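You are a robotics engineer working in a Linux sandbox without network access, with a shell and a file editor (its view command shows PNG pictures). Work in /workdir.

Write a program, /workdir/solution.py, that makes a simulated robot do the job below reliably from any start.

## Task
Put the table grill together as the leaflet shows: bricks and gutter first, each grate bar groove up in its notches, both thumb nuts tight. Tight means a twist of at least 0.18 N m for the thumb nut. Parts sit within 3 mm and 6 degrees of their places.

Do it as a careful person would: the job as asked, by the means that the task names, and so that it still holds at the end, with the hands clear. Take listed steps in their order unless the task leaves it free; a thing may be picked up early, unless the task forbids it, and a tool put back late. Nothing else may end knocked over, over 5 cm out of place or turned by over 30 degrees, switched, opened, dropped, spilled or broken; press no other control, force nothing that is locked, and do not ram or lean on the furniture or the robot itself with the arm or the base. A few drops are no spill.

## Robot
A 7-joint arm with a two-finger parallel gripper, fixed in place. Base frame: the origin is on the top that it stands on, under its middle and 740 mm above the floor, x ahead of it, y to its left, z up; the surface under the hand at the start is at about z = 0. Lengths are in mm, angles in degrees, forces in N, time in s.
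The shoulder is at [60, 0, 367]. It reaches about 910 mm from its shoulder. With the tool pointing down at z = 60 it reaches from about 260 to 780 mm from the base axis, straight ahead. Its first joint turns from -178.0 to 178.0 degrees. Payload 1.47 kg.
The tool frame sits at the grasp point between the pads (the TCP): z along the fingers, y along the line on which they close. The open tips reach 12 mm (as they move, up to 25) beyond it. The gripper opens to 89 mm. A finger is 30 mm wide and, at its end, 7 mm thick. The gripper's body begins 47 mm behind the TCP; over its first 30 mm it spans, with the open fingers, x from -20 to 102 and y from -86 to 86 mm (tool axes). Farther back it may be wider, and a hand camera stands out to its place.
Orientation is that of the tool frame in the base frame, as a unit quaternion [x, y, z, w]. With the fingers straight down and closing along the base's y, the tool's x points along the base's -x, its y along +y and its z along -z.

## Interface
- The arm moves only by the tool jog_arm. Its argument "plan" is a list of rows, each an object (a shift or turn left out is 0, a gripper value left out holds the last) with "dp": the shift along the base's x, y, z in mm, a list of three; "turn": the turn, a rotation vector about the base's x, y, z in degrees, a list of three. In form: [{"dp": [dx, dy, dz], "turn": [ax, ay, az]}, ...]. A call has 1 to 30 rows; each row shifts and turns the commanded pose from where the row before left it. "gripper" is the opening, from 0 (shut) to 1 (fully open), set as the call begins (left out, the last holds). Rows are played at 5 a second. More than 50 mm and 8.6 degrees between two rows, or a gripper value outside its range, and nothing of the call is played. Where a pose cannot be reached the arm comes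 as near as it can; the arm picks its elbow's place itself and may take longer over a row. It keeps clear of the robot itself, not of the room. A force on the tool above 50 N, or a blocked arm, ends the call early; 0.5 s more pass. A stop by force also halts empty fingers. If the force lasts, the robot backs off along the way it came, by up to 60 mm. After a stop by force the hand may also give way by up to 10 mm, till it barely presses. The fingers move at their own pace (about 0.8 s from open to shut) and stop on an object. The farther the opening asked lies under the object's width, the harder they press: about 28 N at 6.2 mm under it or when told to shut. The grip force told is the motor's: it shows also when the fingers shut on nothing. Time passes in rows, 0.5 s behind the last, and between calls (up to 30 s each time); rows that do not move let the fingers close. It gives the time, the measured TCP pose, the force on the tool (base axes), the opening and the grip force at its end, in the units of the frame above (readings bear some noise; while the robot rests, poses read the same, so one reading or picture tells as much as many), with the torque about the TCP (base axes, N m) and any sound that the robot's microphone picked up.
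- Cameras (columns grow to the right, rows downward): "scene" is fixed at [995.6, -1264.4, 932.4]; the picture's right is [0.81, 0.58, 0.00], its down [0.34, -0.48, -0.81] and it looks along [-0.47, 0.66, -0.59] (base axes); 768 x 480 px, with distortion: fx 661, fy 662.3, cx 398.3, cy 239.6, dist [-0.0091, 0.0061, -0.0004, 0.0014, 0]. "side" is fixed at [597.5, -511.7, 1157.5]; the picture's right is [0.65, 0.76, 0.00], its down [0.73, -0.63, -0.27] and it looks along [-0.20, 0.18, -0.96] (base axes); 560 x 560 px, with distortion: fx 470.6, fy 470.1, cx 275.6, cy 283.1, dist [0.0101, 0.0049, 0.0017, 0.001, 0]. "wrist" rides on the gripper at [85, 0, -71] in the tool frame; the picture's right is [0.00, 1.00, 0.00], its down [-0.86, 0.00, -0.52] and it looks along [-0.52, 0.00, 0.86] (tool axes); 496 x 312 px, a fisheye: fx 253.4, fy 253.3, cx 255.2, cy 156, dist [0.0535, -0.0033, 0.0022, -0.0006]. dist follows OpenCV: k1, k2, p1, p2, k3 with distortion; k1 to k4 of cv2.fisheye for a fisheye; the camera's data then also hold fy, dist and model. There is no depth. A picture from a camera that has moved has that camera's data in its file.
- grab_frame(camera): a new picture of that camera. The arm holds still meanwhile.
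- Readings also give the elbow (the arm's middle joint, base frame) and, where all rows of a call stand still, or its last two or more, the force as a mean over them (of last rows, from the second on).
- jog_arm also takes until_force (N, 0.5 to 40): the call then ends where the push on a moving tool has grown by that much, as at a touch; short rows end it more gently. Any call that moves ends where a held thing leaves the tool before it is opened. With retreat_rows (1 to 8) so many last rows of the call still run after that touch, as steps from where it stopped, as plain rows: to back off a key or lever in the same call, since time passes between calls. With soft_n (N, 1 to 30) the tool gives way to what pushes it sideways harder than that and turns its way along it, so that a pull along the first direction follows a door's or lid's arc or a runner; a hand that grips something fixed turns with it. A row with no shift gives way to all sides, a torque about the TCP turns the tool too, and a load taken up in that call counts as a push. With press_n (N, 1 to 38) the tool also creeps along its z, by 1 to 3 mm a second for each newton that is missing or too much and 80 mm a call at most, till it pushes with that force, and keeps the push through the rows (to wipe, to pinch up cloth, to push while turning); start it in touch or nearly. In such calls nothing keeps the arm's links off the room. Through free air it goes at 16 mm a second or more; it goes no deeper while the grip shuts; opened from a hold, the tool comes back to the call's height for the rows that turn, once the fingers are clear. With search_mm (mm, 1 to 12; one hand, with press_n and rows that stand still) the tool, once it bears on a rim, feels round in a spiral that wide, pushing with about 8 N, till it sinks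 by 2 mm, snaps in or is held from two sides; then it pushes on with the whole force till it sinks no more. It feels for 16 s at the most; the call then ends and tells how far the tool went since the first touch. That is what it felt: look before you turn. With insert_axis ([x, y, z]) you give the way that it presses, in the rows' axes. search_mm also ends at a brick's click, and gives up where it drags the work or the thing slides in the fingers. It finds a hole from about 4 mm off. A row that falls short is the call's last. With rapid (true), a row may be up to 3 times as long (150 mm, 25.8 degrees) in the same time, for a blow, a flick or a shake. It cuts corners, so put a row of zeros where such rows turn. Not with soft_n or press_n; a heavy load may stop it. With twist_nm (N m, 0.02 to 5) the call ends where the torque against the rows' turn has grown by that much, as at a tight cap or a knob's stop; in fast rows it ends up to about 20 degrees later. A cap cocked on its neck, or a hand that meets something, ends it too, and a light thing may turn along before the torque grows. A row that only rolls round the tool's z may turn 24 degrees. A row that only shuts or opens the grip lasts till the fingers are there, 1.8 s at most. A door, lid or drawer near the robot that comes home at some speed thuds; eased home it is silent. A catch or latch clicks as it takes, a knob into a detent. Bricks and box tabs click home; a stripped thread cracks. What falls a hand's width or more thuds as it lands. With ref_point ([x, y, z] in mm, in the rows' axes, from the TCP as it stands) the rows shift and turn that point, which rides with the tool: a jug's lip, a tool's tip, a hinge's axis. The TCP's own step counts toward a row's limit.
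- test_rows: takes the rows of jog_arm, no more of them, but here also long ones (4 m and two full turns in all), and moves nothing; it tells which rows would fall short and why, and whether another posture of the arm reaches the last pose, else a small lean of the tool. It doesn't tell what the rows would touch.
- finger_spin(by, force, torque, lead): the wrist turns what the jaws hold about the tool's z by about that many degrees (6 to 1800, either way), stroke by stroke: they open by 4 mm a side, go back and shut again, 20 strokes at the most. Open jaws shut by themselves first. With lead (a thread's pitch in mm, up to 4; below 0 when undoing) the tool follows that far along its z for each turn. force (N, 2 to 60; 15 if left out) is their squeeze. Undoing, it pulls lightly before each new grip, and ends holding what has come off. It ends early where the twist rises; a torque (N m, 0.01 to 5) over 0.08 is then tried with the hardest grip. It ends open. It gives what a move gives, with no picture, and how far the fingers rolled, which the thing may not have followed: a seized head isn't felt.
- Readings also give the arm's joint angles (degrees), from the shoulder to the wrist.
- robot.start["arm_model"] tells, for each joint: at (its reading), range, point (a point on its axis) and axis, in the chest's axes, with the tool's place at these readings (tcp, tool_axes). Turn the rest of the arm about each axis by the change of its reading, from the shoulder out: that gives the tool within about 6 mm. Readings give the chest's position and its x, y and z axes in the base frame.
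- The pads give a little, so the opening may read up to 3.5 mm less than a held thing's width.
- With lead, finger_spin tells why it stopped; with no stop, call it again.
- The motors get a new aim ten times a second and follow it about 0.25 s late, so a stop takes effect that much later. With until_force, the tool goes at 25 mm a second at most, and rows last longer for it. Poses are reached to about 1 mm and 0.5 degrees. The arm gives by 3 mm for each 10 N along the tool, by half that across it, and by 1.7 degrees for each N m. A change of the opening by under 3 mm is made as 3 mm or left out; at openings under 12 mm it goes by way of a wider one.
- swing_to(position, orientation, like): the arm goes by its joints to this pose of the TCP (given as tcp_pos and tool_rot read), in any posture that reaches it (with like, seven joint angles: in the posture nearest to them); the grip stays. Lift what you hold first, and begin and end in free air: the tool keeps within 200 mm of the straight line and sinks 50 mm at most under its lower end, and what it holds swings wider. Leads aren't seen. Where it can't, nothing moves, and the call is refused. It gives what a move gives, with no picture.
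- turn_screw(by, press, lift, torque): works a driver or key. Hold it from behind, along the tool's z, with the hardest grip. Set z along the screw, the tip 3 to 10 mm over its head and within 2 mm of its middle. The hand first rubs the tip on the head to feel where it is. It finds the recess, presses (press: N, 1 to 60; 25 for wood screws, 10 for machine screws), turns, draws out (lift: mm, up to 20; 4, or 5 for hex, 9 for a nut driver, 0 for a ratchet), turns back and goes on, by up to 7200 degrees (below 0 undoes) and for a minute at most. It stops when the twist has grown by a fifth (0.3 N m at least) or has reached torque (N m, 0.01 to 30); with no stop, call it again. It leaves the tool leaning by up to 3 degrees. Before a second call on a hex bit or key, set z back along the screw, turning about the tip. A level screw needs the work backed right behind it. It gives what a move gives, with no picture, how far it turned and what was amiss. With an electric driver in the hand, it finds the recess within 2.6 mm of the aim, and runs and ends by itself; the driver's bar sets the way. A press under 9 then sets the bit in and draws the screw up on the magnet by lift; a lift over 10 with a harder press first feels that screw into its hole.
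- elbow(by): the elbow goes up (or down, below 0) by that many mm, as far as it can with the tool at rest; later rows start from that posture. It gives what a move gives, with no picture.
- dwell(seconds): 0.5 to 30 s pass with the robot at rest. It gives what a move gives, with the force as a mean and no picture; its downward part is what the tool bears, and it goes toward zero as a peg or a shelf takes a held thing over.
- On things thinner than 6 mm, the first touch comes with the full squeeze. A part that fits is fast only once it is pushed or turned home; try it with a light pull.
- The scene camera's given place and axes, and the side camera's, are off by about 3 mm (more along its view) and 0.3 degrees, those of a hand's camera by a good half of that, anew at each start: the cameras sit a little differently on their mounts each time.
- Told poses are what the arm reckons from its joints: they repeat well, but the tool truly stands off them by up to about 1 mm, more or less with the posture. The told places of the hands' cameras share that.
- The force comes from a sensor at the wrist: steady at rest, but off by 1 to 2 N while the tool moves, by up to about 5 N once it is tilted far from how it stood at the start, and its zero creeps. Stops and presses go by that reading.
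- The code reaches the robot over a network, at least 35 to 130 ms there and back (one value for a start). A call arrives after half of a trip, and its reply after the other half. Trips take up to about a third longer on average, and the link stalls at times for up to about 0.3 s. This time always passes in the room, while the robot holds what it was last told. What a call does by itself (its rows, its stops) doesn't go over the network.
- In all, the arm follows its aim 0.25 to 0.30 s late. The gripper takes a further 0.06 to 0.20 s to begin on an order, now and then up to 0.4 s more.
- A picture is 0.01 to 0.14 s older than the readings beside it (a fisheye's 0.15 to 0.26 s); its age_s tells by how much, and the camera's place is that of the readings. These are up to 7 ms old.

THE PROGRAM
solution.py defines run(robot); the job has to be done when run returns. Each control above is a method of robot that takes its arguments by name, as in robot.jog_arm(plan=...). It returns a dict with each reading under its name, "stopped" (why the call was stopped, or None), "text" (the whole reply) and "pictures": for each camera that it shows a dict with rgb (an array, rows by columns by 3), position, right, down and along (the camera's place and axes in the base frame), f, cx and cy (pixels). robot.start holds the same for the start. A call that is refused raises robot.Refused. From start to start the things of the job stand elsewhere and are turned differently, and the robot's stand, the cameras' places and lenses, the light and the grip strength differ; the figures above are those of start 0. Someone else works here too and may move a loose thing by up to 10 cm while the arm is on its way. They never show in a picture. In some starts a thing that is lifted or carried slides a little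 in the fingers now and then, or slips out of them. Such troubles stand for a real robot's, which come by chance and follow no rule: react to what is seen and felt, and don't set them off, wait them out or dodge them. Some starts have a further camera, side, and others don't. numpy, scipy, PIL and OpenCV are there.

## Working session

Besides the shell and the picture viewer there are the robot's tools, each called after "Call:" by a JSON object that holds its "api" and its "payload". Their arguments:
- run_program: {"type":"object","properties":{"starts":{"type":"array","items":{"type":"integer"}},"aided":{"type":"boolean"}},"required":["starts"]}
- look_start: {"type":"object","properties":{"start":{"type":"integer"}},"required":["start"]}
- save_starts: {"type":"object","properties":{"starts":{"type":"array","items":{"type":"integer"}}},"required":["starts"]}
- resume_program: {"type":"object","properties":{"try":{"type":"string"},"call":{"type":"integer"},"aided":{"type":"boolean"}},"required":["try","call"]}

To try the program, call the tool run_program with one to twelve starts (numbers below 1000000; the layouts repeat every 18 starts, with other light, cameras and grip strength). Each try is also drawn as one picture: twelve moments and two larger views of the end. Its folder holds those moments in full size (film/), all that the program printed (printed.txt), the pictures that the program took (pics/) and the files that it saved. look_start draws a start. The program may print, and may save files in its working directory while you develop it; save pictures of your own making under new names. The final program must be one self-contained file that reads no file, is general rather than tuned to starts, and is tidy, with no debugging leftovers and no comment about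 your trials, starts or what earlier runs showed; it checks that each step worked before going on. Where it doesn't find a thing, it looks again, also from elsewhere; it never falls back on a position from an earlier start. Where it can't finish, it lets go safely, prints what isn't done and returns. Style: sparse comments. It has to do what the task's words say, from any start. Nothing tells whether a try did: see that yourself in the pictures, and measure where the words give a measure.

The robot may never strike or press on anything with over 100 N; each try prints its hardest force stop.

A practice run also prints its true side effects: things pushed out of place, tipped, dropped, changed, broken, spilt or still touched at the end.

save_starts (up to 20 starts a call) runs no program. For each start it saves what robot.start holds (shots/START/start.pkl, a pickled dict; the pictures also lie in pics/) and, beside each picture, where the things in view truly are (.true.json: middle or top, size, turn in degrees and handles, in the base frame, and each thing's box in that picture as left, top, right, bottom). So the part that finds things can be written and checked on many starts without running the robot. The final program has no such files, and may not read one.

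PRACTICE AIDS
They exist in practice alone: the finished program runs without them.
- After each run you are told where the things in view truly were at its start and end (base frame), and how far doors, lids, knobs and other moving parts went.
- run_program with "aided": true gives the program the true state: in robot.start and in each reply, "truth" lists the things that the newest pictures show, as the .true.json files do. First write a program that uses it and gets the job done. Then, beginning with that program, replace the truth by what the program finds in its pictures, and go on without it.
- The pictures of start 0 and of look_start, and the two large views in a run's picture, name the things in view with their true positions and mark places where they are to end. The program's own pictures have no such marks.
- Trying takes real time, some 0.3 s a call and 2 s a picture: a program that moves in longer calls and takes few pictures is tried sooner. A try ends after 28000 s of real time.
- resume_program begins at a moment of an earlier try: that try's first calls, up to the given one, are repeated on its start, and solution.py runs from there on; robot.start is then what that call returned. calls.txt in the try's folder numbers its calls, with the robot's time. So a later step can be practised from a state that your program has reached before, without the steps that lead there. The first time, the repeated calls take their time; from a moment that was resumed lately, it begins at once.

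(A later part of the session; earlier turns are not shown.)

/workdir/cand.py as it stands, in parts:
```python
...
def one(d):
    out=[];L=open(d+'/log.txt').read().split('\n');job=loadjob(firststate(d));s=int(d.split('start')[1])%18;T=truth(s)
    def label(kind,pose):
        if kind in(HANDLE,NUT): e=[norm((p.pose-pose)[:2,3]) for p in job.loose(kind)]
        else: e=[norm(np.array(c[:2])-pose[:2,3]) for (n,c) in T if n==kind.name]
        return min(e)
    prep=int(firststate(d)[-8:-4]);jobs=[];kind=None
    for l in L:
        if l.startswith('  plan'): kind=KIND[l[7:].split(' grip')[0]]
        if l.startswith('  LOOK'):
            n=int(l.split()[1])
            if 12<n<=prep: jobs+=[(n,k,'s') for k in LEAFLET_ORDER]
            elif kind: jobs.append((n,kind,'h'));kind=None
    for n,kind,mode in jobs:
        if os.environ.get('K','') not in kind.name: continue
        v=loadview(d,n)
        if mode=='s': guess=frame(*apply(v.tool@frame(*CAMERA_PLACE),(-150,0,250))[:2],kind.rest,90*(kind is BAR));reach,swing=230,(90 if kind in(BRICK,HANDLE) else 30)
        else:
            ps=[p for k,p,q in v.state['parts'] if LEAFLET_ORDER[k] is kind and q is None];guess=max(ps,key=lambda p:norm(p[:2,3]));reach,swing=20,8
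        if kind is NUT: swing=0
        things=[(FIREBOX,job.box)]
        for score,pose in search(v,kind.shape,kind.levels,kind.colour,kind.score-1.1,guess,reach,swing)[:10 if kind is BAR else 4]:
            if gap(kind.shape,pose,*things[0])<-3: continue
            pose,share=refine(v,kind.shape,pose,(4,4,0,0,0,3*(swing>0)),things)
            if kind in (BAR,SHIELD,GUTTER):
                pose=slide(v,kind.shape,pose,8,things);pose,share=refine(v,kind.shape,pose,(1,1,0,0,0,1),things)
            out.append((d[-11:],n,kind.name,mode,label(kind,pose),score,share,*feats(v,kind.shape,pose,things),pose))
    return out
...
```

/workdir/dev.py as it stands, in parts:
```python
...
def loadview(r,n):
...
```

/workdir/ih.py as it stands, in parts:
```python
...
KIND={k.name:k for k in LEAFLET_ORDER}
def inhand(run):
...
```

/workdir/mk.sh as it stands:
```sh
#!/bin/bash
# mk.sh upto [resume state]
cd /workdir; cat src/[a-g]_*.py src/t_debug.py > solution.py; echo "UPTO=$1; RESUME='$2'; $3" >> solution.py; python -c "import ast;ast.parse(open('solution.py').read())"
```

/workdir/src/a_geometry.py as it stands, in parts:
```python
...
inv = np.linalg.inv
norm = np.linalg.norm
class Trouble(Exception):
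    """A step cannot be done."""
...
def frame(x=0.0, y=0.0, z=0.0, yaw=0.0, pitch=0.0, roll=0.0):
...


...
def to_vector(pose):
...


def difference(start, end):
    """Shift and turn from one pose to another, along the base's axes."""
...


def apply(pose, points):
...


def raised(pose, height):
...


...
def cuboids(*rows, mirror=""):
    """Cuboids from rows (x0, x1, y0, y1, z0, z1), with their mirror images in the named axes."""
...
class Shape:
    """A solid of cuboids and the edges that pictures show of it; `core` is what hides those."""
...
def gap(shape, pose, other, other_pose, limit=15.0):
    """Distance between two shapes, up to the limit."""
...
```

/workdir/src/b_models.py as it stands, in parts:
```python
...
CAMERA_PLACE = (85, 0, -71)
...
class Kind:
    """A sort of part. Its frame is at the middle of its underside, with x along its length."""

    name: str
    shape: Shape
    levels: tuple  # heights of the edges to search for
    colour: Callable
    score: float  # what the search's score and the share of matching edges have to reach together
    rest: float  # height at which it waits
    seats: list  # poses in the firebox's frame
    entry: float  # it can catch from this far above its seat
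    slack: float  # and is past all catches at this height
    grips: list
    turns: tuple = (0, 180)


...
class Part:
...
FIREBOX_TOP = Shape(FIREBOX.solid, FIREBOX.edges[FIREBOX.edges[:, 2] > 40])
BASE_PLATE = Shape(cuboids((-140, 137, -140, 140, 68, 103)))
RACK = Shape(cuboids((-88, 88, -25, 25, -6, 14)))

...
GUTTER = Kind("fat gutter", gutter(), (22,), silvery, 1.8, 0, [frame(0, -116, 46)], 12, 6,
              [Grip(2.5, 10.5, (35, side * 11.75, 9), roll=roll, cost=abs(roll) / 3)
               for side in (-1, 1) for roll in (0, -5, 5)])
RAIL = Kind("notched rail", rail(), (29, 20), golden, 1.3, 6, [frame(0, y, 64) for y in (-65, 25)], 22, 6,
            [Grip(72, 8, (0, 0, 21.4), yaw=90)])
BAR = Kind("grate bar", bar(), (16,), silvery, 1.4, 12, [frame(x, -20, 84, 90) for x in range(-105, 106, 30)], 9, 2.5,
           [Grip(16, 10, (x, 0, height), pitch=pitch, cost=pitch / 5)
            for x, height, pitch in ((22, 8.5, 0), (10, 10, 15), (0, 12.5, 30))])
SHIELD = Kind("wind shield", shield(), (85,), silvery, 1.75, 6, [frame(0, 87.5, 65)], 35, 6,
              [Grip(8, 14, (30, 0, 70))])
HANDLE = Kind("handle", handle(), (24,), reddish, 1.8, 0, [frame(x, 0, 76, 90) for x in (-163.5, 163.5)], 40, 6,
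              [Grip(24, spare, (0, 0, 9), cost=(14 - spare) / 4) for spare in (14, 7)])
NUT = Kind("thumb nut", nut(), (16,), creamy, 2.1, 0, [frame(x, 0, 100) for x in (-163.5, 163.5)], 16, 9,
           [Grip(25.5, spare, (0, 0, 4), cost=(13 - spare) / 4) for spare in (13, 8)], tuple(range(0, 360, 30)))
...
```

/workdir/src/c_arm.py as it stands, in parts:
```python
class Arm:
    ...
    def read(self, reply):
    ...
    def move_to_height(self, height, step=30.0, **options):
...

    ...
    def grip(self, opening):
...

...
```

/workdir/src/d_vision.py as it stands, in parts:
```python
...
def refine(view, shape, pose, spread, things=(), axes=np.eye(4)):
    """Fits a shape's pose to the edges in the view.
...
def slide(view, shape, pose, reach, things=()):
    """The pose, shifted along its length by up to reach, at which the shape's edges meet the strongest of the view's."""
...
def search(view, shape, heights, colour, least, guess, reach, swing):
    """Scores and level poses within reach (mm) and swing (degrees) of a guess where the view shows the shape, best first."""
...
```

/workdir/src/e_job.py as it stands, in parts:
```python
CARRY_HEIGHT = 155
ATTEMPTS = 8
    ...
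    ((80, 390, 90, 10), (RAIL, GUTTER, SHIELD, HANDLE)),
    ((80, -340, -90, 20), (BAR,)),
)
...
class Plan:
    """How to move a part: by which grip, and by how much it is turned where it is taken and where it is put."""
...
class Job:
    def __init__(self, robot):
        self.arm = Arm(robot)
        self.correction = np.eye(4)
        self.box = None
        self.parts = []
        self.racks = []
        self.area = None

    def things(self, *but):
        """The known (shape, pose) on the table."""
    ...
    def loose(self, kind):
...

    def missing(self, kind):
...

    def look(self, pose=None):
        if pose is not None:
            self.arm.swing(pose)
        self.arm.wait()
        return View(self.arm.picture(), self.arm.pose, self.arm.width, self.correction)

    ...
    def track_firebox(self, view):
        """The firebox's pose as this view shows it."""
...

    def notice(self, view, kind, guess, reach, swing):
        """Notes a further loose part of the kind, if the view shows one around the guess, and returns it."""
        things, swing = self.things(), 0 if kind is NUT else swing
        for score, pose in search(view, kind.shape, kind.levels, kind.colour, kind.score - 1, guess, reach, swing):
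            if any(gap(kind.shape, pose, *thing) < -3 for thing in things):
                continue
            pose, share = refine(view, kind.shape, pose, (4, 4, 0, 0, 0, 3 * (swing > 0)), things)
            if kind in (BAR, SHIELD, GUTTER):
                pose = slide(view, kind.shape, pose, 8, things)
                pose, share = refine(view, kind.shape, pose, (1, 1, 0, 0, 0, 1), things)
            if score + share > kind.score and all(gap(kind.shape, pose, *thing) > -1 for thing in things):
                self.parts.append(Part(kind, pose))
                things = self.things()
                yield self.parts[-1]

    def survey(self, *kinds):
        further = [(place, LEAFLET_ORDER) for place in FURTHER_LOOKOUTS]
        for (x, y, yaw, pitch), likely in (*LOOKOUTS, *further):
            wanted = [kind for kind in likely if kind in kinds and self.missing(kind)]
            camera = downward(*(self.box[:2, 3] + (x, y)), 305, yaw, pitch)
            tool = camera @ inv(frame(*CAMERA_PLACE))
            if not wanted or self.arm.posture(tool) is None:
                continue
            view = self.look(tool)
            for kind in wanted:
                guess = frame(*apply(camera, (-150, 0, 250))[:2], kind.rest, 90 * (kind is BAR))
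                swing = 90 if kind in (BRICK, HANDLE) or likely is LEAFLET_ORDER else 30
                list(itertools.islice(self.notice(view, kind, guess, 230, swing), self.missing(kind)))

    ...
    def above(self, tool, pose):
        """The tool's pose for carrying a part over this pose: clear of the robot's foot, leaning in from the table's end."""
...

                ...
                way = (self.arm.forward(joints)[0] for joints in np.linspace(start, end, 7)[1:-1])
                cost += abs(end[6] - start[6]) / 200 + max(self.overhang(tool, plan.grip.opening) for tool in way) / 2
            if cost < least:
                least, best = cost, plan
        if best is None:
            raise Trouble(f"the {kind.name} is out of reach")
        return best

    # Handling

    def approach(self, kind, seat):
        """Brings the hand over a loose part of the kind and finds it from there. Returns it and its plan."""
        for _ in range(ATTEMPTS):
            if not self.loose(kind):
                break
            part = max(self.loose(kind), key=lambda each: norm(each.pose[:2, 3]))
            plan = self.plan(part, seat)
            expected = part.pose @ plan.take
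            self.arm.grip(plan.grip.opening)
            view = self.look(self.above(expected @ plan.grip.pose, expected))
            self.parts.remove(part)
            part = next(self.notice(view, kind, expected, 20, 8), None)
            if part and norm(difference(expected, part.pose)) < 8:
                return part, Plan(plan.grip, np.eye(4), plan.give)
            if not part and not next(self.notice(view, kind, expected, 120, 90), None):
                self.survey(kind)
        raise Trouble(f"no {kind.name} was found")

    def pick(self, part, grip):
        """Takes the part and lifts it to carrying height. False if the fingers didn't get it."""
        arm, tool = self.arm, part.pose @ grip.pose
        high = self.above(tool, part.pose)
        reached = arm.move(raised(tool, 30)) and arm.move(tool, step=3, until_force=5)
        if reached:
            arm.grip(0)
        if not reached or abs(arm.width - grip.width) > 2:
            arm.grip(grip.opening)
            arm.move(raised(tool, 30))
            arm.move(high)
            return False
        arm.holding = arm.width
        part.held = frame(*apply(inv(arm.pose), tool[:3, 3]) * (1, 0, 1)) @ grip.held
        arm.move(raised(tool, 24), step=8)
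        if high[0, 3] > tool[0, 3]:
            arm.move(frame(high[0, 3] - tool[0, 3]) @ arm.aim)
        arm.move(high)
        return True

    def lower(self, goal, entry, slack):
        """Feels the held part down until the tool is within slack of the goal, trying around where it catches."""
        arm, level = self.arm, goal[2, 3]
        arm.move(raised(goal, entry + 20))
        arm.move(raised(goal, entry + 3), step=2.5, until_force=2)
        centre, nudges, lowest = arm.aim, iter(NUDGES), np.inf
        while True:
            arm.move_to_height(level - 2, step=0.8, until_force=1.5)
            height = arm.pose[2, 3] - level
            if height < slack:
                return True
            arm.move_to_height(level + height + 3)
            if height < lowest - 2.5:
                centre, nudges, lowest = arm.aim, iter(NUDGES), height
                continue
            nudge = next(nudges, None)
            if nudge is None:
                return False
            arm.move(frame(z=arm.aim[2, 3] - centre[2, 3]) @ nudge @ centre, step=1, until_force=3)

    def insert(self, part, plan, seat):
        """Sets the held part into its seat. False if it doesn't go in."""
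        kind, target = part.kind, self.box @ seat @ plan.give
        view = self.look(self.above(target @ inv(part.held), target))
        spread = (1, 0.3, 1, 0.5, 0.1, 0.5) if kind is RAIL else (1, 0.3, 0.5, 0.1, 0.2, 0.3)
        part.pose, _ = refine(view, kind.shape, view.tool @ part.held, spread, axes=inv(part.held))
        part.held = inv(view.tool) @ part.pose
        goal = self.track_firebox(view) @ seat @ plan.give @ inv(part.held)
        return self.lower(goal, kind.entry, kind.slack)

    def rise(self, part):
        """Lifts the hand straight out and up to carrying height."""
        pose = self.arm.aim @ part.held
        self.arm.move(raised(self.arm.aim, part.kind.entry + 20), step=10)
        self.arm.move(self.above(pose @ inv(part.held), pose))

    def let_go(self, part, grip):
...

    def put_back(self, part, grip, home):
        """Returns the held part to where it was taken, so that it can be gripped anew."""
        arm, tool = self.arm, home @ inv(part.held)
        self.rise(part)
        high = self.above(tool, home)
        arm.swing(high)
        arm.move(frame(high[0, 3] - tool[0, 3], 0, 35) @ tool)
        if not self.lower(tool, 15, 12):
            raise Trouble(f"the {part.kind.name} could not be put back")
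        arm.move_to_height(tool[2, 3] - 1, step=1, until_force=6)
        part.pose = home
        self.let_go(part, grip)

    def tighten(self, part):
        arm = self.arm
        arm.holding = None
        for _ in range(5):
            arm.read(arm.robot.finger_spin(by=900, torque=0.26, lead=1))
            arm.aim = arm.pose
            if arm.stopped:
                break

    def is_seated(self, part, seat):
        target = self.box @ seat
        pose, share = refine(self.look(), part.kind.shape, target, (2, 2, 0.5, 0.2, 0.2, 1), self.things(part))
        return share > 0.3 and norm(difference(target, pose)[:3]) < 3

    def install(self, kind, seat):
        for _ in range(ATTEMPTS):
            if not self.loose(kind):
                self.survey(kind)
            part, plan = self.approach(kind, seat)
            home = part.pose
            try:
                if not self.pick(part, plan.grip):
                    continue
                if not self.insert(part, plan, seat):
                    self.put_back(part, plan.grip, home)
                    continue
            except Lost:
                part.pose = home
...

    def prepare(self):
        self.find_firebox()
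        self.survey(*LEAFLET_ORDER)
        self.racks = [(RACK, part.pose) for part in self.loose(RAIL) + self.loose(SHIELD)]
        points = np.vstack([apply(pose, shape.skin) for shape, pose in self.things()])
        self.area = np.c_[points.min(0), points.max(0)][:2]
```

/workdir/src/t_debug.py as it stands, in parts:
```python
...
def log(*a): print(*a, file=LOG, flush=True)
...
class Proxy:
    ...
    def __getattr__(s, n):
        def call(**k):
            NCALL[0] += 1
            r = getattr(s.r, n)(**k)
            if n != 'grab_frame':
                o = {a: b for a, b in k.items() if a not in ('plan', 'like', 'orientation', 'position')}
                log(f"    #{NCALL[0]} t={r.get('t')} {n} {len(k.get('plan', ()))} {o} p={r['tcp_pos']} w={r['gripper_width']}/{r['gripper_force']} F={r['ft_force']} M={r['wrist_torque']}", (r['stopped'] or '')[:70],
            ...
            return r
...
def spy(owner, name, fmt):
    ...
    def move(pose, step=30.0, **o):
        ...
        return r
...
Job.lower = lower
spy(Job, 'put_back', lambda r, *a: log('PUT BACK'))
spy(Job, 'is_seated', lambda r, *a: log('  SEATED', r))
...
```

```bash
cd /workdir && grep -l finger_spin runs/*/log.txt | head -20; grep -h finger_spin runs/01[89]*/log.txt runs/020*/log.txt | cut -c1-420 | head -24; echo; grep -h -B1 SEATED runs/022*/log.txt | grep refine | awk '{print $2,$3,$4,$5,$6,$7,$8,$9,$10,$11,$12}' | sort | cut -c1-90
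```

```text
runs/016_start0/log.txt
runs/017_start0/log.txt
runs/018_start0/log.txt
runs/020_start5/log.txt
    #502 t=591.3 finger_spin 0 {'by': 360, 'force': 15, 'torque': 0.3, 'lead': 1} p=[236.9, -459.0, 134.6] w=38.4/0.0 F=[-0.5, -0.1, 0.1] M=[0.03, -0.07, -0.01] 
    #505 t=620.3 finger_spin 0 {'by': 360, 'force': 15, 'torque': 0.3, 'lead': 1} p=[237.7, -458.8, 133.5] w=38.4/0.1 F=[-0.3, 0.0, 0.2] M=[0.0, -0.03, -0.01] 
    #508 t=649.5 finger_spin 0 {'by': 360, 'force': 15, 'torque': 0.3, 'lead': 1} p=[237.2, -458.8, 132.3] w=38.4/0.1 F=[-0.3, -0.2, 0.8] M=[0.02, -0.04, 0.0] 
    #511 t=678.6 finger_spin 0 {'by': 360, 'force': 15, 'torque': 0.3, 'lead': 1} p=[237.4, -459.0, 131.4] w=38.4/0.0 F=[-0.2, -0.1, 0.4] M=[0.02, -0.01, -0.01] 
    #514 t=707.3 finger_spin 0 {'by': 360, 'force': 15, 'torque': 0.3, 'lead': 1} p=[237.2, -458.1, 130.7] w=38.4/0.1 F=[-0.1, -0.1, 0.2] M=[0.0, -0.01, -0.01] 
    #517 t=736.1 finger_spin 0 {'by': 360, 'force': 15, 'torque': 0.3, 'lead': 1} p=[236.6, -458.0, 129.8] w=38.4/0.0 F=[0.0, -0.2, 0.2] M=[0.03, 0.0, -0.01] 
    #520 t=749.5 finger_spin 0 {'by': 360, 'force': 15, 'torque': 0.3, 'lead': 1} p=[236.2, -458.1, 129.9] w=38.4/0.1 F=[0.1, -0.7, 0.2] M=[0.1, 0.03, -0.01] the twist at the wrist rose to the torque ask
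    #432 t=667.9 finger_spin 0 {'by': 900, 'torque': 0.26, 'lead': 1} p=[274.7, -473.4, 132.7] w=40.9/0.0 F=[-0.6, -0.4, -0.1] M=[0.06, -0.09, 0.01]  fingers rolled=900.0 strokes=6
    #433 t=729.0 finger_spin 0 {'by': 900, 'torque': 0.26, 'lead': 1} p=[274.7, -473.4, 130.1] w=40.2/0.1 F=[-0.3, -0.4, 0.0] M=[0.05, -0.05, 0.01]  fingers rolled=900.0 strokes=6
    #434 t=765.1 finger_spin 0 {'by': 900, 'torque': 0.26, 'lead': 1} p=[275.7, -473.4, 129.0] w=38.5/0.2 F=[-0.3, 0.1, 0.0] M=[-0.02, -0.04, 0.01] the twist at the wrist rose to the torque ask fingers rolled=394.0 strokes=4
    #453 t=849.6 finger_spin 0 {'by': 900, 'torque': 0.26, 'lead': 1} p=[304.4, -148.7, 132.6] w=38.5/0.0 F=[-0.1, 0.0, -0.2] M=[-0.01, -0.01, 0.01]  fingers rolled=900.0 strokes=7
    #454 t=911.3 finger_spin 0 {'by': 900, 'torque': 0.26, 'lead': 1} p=[304.5, -148.2, 127.4] w=38.1/0.0 F=[0.3, 0.1, -0.1] M=[-0.01, 0.05, 0.01]  fingers rolled=900.0 strokes=7
    #455 t=948.2 finger_spin 0 {'by': 900, 'torque': 0.26, 'lead': 1} p=[304.6, -148.9, 125.8] w=38.5/0.0 F=[0.0, -0.1, 0.0] M=[0.0, 0.01, 0.01] the twist at the wrist rose to the torque ask fingers rolled=373.0 strokes=5

fat gutter share 1.00 change [ 0.76 0.37 -0.07 0. -0.04
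fat gutter share 1.00 change [-0.02 0.05 0.3 0.01 -0.07 0.18]
fat gutter share 1.00 change [-0.46 1.11 -0.52 0.07 -0.02 0.07]
firebrick share 0.96 change [-0.09 -0.26 -0.53 -0. 0.08 0.19] at
firebrick share 1.00 change [ 0.4 -0.11 -0.45 0. -0.08 0.03]
firebrick share 1.00 change [ 0.84 0.2 -0.06 -0. -0. -0.01]
firebrick share 1.00 change [ 1.05 -0.12 -0.16 0. -0.05 -0.03]
firebrick share 1.00 change [-0.23 0.27 -0.54 0. -0.09 0.1 ]
firebrick share 1.00 change [-0.28 0.41 -0.21 -0. 0.06 -0.08] at
firebrick share 1.00 change [-0.39 -0.5 -0.17 0. 0.07 0.09] at
firebrick share 1.00 change [-0.55 0.2 -0.5 0.01 0.07 0.07] at
firebrick share 1.00 change [-0.71 -0.08 -0.23 0. 0.09 -0.06] at
firebrick share 1.00 change [-0.72 -0.32 -0.28 -0. 0.09 0.05] at
firebrick share 1.00 change [-0.72 0.29 -0.47 -0. 0.09 -0.22] at
firebrick share 1.00 change [-1.05 -0. -0.51 0.01 0.07 -0.03] at
grate bar share 0.94 change [ 0.29 0.27 0.11 -0. -0.02
grate bar share 0.94 change [-0.41 0.66 -0.38 -0. -0.02 0.26]
grate bar share 0.95 change [ 0.34 -0.32 -0.25 0. -0.03
grate bar share 0.95 change [ 0.57 0.61 -0.21 -0. 0.09
grate bar share 0.95 change [-0.06 0.63 -0.1 -0. 0.07 0.32]
grate bar share 0.95 change [-0.34 0.1 0.24 -0. -0.04 0.39]
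grate bar share 0.96 change [ 0.03 0.92 -0.29 -0. 0.11
grate bar share 0.96 change [ 0.95 0.25 -0.1 -0. 0.08
grate bar share 0.96 change [-0.51 0.38 -0.37 -0. 0.1 -0.08]
grate bar share 0.96 change [-0.59 0.4 -0.12 -0. 0.07 -0.12]
grate bar share 0.97 change [ 0.07 0.85 -0.25 -0. 0.05
grate bar share 0.97 change [ 0.11 0.25 -0.06 -0. 0.01
grate bar share 0.97 change [ 0.16 0.51 0.22 -0. -0.01
grate bar share 0.97 change [-0.13 1.56 -0.18 -0.01 0.07 0.02]
grate bar share 0.97 change [-0.14 -0.02 0.27 -0. -0.01 0.16]
grate bar share 0.97 change [-0.81 0.03 0.22 -0. 0.02 0.04]
grate bar share 0.97 change [-0.82 0.65 0.29 -0. -0.02 -0.63]
grate bar share 0.97 change [-1.11 0.27 0.17 -0. 0.02 0.01]
grate bar share 0.97 change [-1.2 0.1 -0.17 -0. 0. -0.23]
grate bar share 0.97 change [-1.43 0.77 -0.09 -0. 0.01 -0.42]
grate bar share 0.98 change [ 0.24 0.35 -0.26 -0. -0.01
grate bar share 0.98 change [-0.51 -0.1 -0.36 0. 0.1 0.01]
grate bar share 0.98 change [-0.93 0.46 0.3 -0. -0. -0.02]
notched rail share 0.75 change [ 0.34 -0.18 -0.26 -0.09 0.05
notched rail share 0.82 change [-0.88 -0.2 -0.32 -0.11 -0. 0.19]
notched rail share 0.83 change [-0.46 -0.03 -0.02 0.22 0.07 0.04]
notched rail share 0.86 change [ 0.2 -0.47 -0.12 -0.23 0.09
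notched rail share 0.86 change [ 0.44 -0.34 -0.06 0.09 0.01
notched rail share 0.87 change [ 0.05 -0.15 -0.09 -0.1 0.04
```

```bash
cd /workdir && cat > ih2.py <<'EOF'
exec(open('/workdir/ih.py').read().split("if __name__=='__main__':\n    D=")[0])
import collections
R=collections.defaultdict(list)
for d,n,name,held,t,first,cz in inhand('020')+inhand('022'):
    if not first: continue
    v=loadview(d,n);k=KIND[name]
    g=[g for g in k.grips if np.allclose(inv(g.pose),held)][0];held=g.held
    spread = (1, 0.3, 1, 0.5, 0.1, 0.5) if k is RAIL else (1, 0.3, 0.5, 0.1, 0.2, 0.3)
    p,s=refine(v,k.shape,v.tool@held,spread,axes=inv(held))
    c=to_vector(inv(v.tool)@p@inv(held))
    R[name].append((s,norm(c[:3]),d[-7:],n,t))
for name,r in R.items():
    r.sort(key=lambda x:x[0]);s=np.array([x[0] for x in r])
    print(name,len(r),np.percentile(s,[10,25,50,90]),'shift',np.percentile([x[1] for x in r],[50,90,100]))
    for x in r[:6]: print('   %.2f %.1f'%x[:2],*x[2:])
EOF
python ih2.py
```

```text
firebrick 42 [0.81 0.91 0.97 0.99] shift [0.78 1.33 2.82]
   0.50 2.2 _start6 54 [ 0.5   0.2  -3.03  0.  ]
   0.66 1.1 start10 51 [ 0.31 -0.03 -0.03  0.  ]
   0.71 1.0 _start1 103 [-0.45 -0.28  0.27  0.  ]
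   0.81 0.8 start18 48 [ 0.55  0.25 -0.43  0.  ]
   0.81 0.7 start10 87 [ 1.1  -0.01 -0.33  0.  ]
   0.83 0.7 _start4 36 [-0.35 -1.04  0.97  0.  ]
fat gutter 14 [0.56 0.82 0.94 0.97] shift [0.67 1.07 1.36]
   0.00 0.1 start19 108 None
   0.55 1.4 start10 105 [-0.47  0.15 -0.75  0.  ]
   0.59 0.6 _start8 90 [-1.68  0.07 -2.15  2.  ]
   0.81 0.7 start18 129 [ 0.08 -0.24  0.12  0.  ]
   0.88 0.5 start11 96 [0.57 0.32 0.38 0.  ]
   0.93 0.6 _start6 90 [ 0.17 -0.24 -0.05  0.  ]
notched rail 18 [0.7  0.71 0.75 0.78] shift [1.03 1.44 3.43]
   0.66 0.9 start11 114 [-0.36  0.23  0.22  0.  ]
   0.69 1.3 start10 147 [ 0.35 -0.39 -0.48  0.  ]
   0.70 1.2 _start9 120 [-0.45 -0.65  0.81  0.  ]
   0.71 0.8 _start5 151 [-0.1   0.09 -0.08  0.  ]
   0.71 1.2 _start5 175 [ 0.36  0.54 -0.38  1.  ]
   0.71 1.0 _start4 138 [-0.04 -0.44 -0.68  0.  ]
grate bar 60 [0.67 0.83 0.93 0.98] shift [0.41 0.85 1.42]
   0.28 0.5 start10 223 [-0.99 -0.58 -0.71  0.  ]
   0.32 0.6 _start5 199 [ 1.42  0.26 -0.16  0.  ]
   0.50 0.5 start21 314 [-1.    0.27  0.15  0.  ]
   0.53 0.3 start10 183 [-1.29 -0.57 -0.21  0.  ]
   0.55 0.3 start21 294 [ 0.21 -0.1  -0.56  0.  ]
   0.59 0.7 start20 255 [-0.47  0.2  -0.25  0.  ]
wind shield 4 [0.81 0.83 0.85 0.93] shift [0.4  0.47 0.49]
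   0.79 0.5 _start9 300 [0.6  0.21 0.07 0.  ]
   0.84 0.4 _start5 351 [ 0.42 -0.6   0.3   0.  ]
   0.86 0.3 _start4 346 [ 0.7  -1.26  0.19  1.  ]
   0.96 0.4 _start2 328 [ 0.41 -0.36 -0.42  0.  ]
handle 3 [0.85 0.87 0.91 0.92] shift [0.93 1.07 1.1 ]
   0.84 1.1 _start5 393 None
   0.91 0.7 _start2 358 None
   0.92 0.9 _start5 411 None
thumb nut 2 [0.69 0.74 0.8  0.91] shift [0.81 0.92 0.95]
   0.67 1.0 _start5 450 None
   0.94 0.7 _start5 429 None
```

```bash
cd /workdir && cp -r src src_old023 && python - <<'EOF'
import re
p='src/b_models.py';s=open(p).read()
s=s.replace('golden, 1.3, 6','golden, 1.35, 6').replace('silvery, 1.4, 12','silvery, 1.6, 12').replace('silvery, 1.75, 6','silvery, 1.85, 6').replace('reddish, 1.8, 0','reddish, 1.9, 0')
s=s.replace('BASE_PLATE = Shape(cuboids((-140, 137, -140, 140, 68, 103)))\n','')
s=s.replace("    score: float  # what","    merit: float  # what")
open(p,'w').write(s)
p='src/e_job.py';s=open(p).read()
s=s.replace("((80, -340, -90, 20), (BAR,))","((80, -320, -90, 20), (BAR,))")
s=s.replace("        self.racks = []\n        self.area = None\n","        self.racks = []\n        self.misses = []\n        self.area = None\n")
a=s.index("    def notice(");b=s.index("    def survey(")
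s=s[:a]+'''    def notice(self, view, kind, guess, reach, swing, count=1, allowance=0.0):
        """Notes up to so many further loose parts of the kind that the view shows around the guess, and returns them."""
        things, swing, least = self.things(), 0 if kind is NUT else swing, kind.merit - allowance
        candidates, found = [], []
        for score, pose in search(view, kind.shape, kind.levels, kind.colour, least - 1, guess, reach, swing):
            if any(gap(kind.shape, pose, *thing) < -3 for thing in things):
                continue
            pose, share = refine(view, kind.shape, pose, (4, 4, 0, 0, 0, 3 * (swing > 0)), things)
            if kind in (BAR, SHIELD, GUTTER):
                pose = slide(view, kind.shape, pose, 8, things)
                pose, share = refine(view, kind.shape, pose, (1, 1, 0, 0, 0, 1), things)
            if score + share > least and share > 0.5 - allowance and self.missed(pose) < 3:
                candidates.append((score + share, pose))
        for _, pose in sorted(candidates, key=lambda candidate: -candidate[0]):
            if len(found) < count and all(gap(kind.shape, pose, *thing) > -1 for thing in self.things()):
                found.append(Part(kind, pose))
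                self.parts.append(found[-1])
        return found

'''+s[b:]
s=s.replace("list(itertools.islice(self.notice(view, kind, guess, 230, swing), self.missing(kind)))","self.notice(view, kind, guess, 230, swing, self.missing(kind))")
s=s.replace('''    def look(self, pose=None):''','''    def missed(self, pose):
        """How often a grasp has failed here."""
        return sum(norm(miss[:3, 3] - pose[:3, 3]) < 4 for miss in self.misses)

    def look(self, pose=None):''')
a=s.index("    # Handling");b=s.index("    def lower(")
s=s[:a]+'''    # Handling

    def approach(self, kind, seat):
        """Brings the hand over a loose part of the kind and finds it from there. Returns it and its plan."""
        for _ in range(ATTEMPTS):
            if not self.loose(kind):
                self.survey(kind)
            if not self.loose(kind):
                break
            part = max(self.loose(kind), key=lambda each: norm(each.pose[:2, 3]))
            plan = self.plan(part, seat)
            expected = part.pose @ plan.take
            self.arm.grip(plan.grip.opening)
            view = self.look(self.above(expected @ plan.grip.pose, expected))
            self.parts.remove(part)
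            found = self.notice(view, kind, expected, 20, 8, allowance=0.3)
            if found and norm(difference(expected, found[0].pose)) < 8:
                return found[0], Plan(plan.grip, np.eye(4), plan.give)
            if not found and not self.notice(view, kind, expected, 120, 90):
                self.survey(kind)
        raise Trouble(f"no {kind.name} was found")

    def find_in_hand(self, view, part):
        """Corrects where the part sits in the fingers. Returns the share of its edges that are seen there."""
        spread = (1, 0.3, 1, 0.5, 0.1, 0.5) if part.kind is RAIL else (1, 0.3, 0.5, 0.1, 0.2, 0.3)
        pose, share = refine(view, part.kind.shape, view.tool @ part.held, spread, axes=inv(part.held))
        part.held = inv(view.tool) @ pose
        return share

    def pick(self, part, grip):
        """Takes the part and lifts it to carrying height. False if the fingers didn't get it as planned."""
        arm, tool, opening = self.arm, part.pose @ grip.pose, self.arm.width
        high = self.above(tool, part.pose)
        taken = arm.move(raised(tool, 30), step=5, until_force=8) and arm.move(tool, step=3, until_force=5)
        if taken:
            arm.grip(0)
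            taken = abs(arm.width - grip.width) < 2
        if taken:
            held = frame(*apply(inv(arm.pose), tool[:3, 3]) * (1, 0, 1)) @ grip.held
            part.held = held
            taken = self.find_in_hand(self.look(), part) > 0.5 or self.missed(part.pose) > 0
        if not taken:
            self.misses.append(part.pose)
            arm.grip(opening)
            arm.move_to_height(max(arm.aim[2, 3], tool[2, 3] + 30))
            arm.move(high)
            return False
        arm.holding = arm.width
        arm.move(raised(tool, 24), step=8)
        if high[0, 3] > tool[0, 3]:
            arm.move(frame(high[0, 3] - tool[0, 3]) @ arm.aim)
        arm.move(high)
        return True

'''+s[b:]
a=s.index("    def insert(");b=s.index("    def rise(")
s=s[:a]+'''    def insert(self, part, plan, seat):
        """Sets the held part into its seat. False if it doesn't go in."""
        for _ in range(ATTEMPTS):
            expected = self.box @ seat @ plan.give
            view = self.look(self.above(expected @ inv(part.held), expected))
            if self.find_in_hand(view, part) < 0.15:
                break
            part.pose = view.tool @ part.held
            target = self.track_firebox(view) @ seat @ plan.give
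            if norm(difference(expected, target)) < 8:
                return self.lower(target @ inv(part.held), part.kind.entry, part.kind.slack)
        return False

'''+s[b:]
a=s.index("    def put_back(");b=s.index("    def prepare(")
s=s[:a]+'''    def put_back(self, part, grip, home):
        """Returns the held part to where it was taken."""
        arm, tool = self.arm, home @ inv(part.held)
        if (arm.aim @ part.held)[2, 3] < CARRY_HEIGHT - 10:
            self.rise(part)
        high = self.above(tool, home)
        arm.swing(high)
        arm.move(frame(high[0, 3] - tool[0, 3], 0, 35) @ tool)
        self.lower(tool, 15, 12)
        arm.move_to_height(tool[2, 3] - 1, step=1, until_force=6)
        part.pose = home
        self.let_go(part, grip)

    def tighten(self, part, seat):
        arm = self.arm
        arm.holding = None
        for _ in range(5):
            arm.read(arm.robot.finger_spin(by=900, torque=0.26, lead=1))
            arm.aim = arm.pose
            if arm.stopped:
                break

    def is_seated(self, part, plan, seat):
        """Looks from where the hand has risen to, and if need be from nearer the firebox's middle."""
        kind = part.kind
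        for share_of_way in (0, 0.3):
            shift = share_of_way * (self.box[:2, 3] - apply(self.arm.aim, CAMERA_PLACE)[:2])
            view = self.look(frame(*shift) @ self.arm.aim if share_of_way else None)
            target = self.box @ seat @ plan.give
            part.pose, share = refine(view, kind.shape, target, (2, 2, 0.5, 0.2, 0.2, 1), self.things(part))
            if share > 0.4 and norm(difference(target, part.pose)[:3]) < 3:
                return True
        return False

    def carry(self, part, plan, seat):
        """Takes the part to its seat, and if it doesn't sit right there, takes it up once more. True once it is seated."""
        home = part.pose
        for _ in range(2):
            try:
                if not self.pick(part, plan.grip):
                    return False
                if not self.insert(part, plan, seat):
                    return False
                if part.kind is NUT:
                    self.tighten(part, seat)
                self.let_go(part, plan.grip)
            except Lost:
                self.arm.grip(plan.grip.release)
                self.rise(part)
                over_seat = norm((self.arm.pose @ part.held - self.box @ seat)[:2, 3]) < 30
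                seated = over_seat and self.is_seated(part, plan, seat)
                part.pose = home
                return seated
            finally:
                if self.arm.holding:
                    self.put_back(part, plan.grip, home)
            if self.is_seated(part, plan, seat):
                return True
        raise Trouble(f"a {part.kind.name} does not sit right")

    def install(self, kind, seat):
        for _ in range(ATTEMPTS):
            part, plan = self.approach(kind, seat)
            if self.carry(part, plan, seat):
                part.seat = seat
                return
        raise Trouble(f"a {kind.name} could not be put in place")

'''+s[b:]
open(p,'w').write(s)
p='src/t_debug.py';s=open(p).read()
s=s.replace("spy(Job, 'put_back'","spy(Job, 'pick', lambda r, job, part, grip: log('  HELD', r))\nspy(Job, 'find_in_hand', lambda r, job, view, part: log('  INHAND', part.kind.name, '%.2f' % r, 'lifted' if job.arm.holding else 'grasp'))\nspy(Job, 'put_back'")
s=s.replace("o = {a: b for a, b in k.items()","if n == 'finger_spin': log('    TEXT', r['stopped'])\n                o = {a: b for a, b in k.items()")
open(p,'w').write(s)
EOF
sed -i 's/kind.score/kind.merit/' cand.py; ./mk.sh 7 '' 'FEEL=False; EXTRA=[]'; grep -n "score" src/e_job.py | head
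```

```text
94:        for score, pose in search(view, kind.shape, kind.levels, kind.colour, least - 1, guess, reach, swing):
101:            if score + share > least and share > 0.5 - allowance and self.missed(pose) < 3:
102:                candidates.append((score + share, pose))
```

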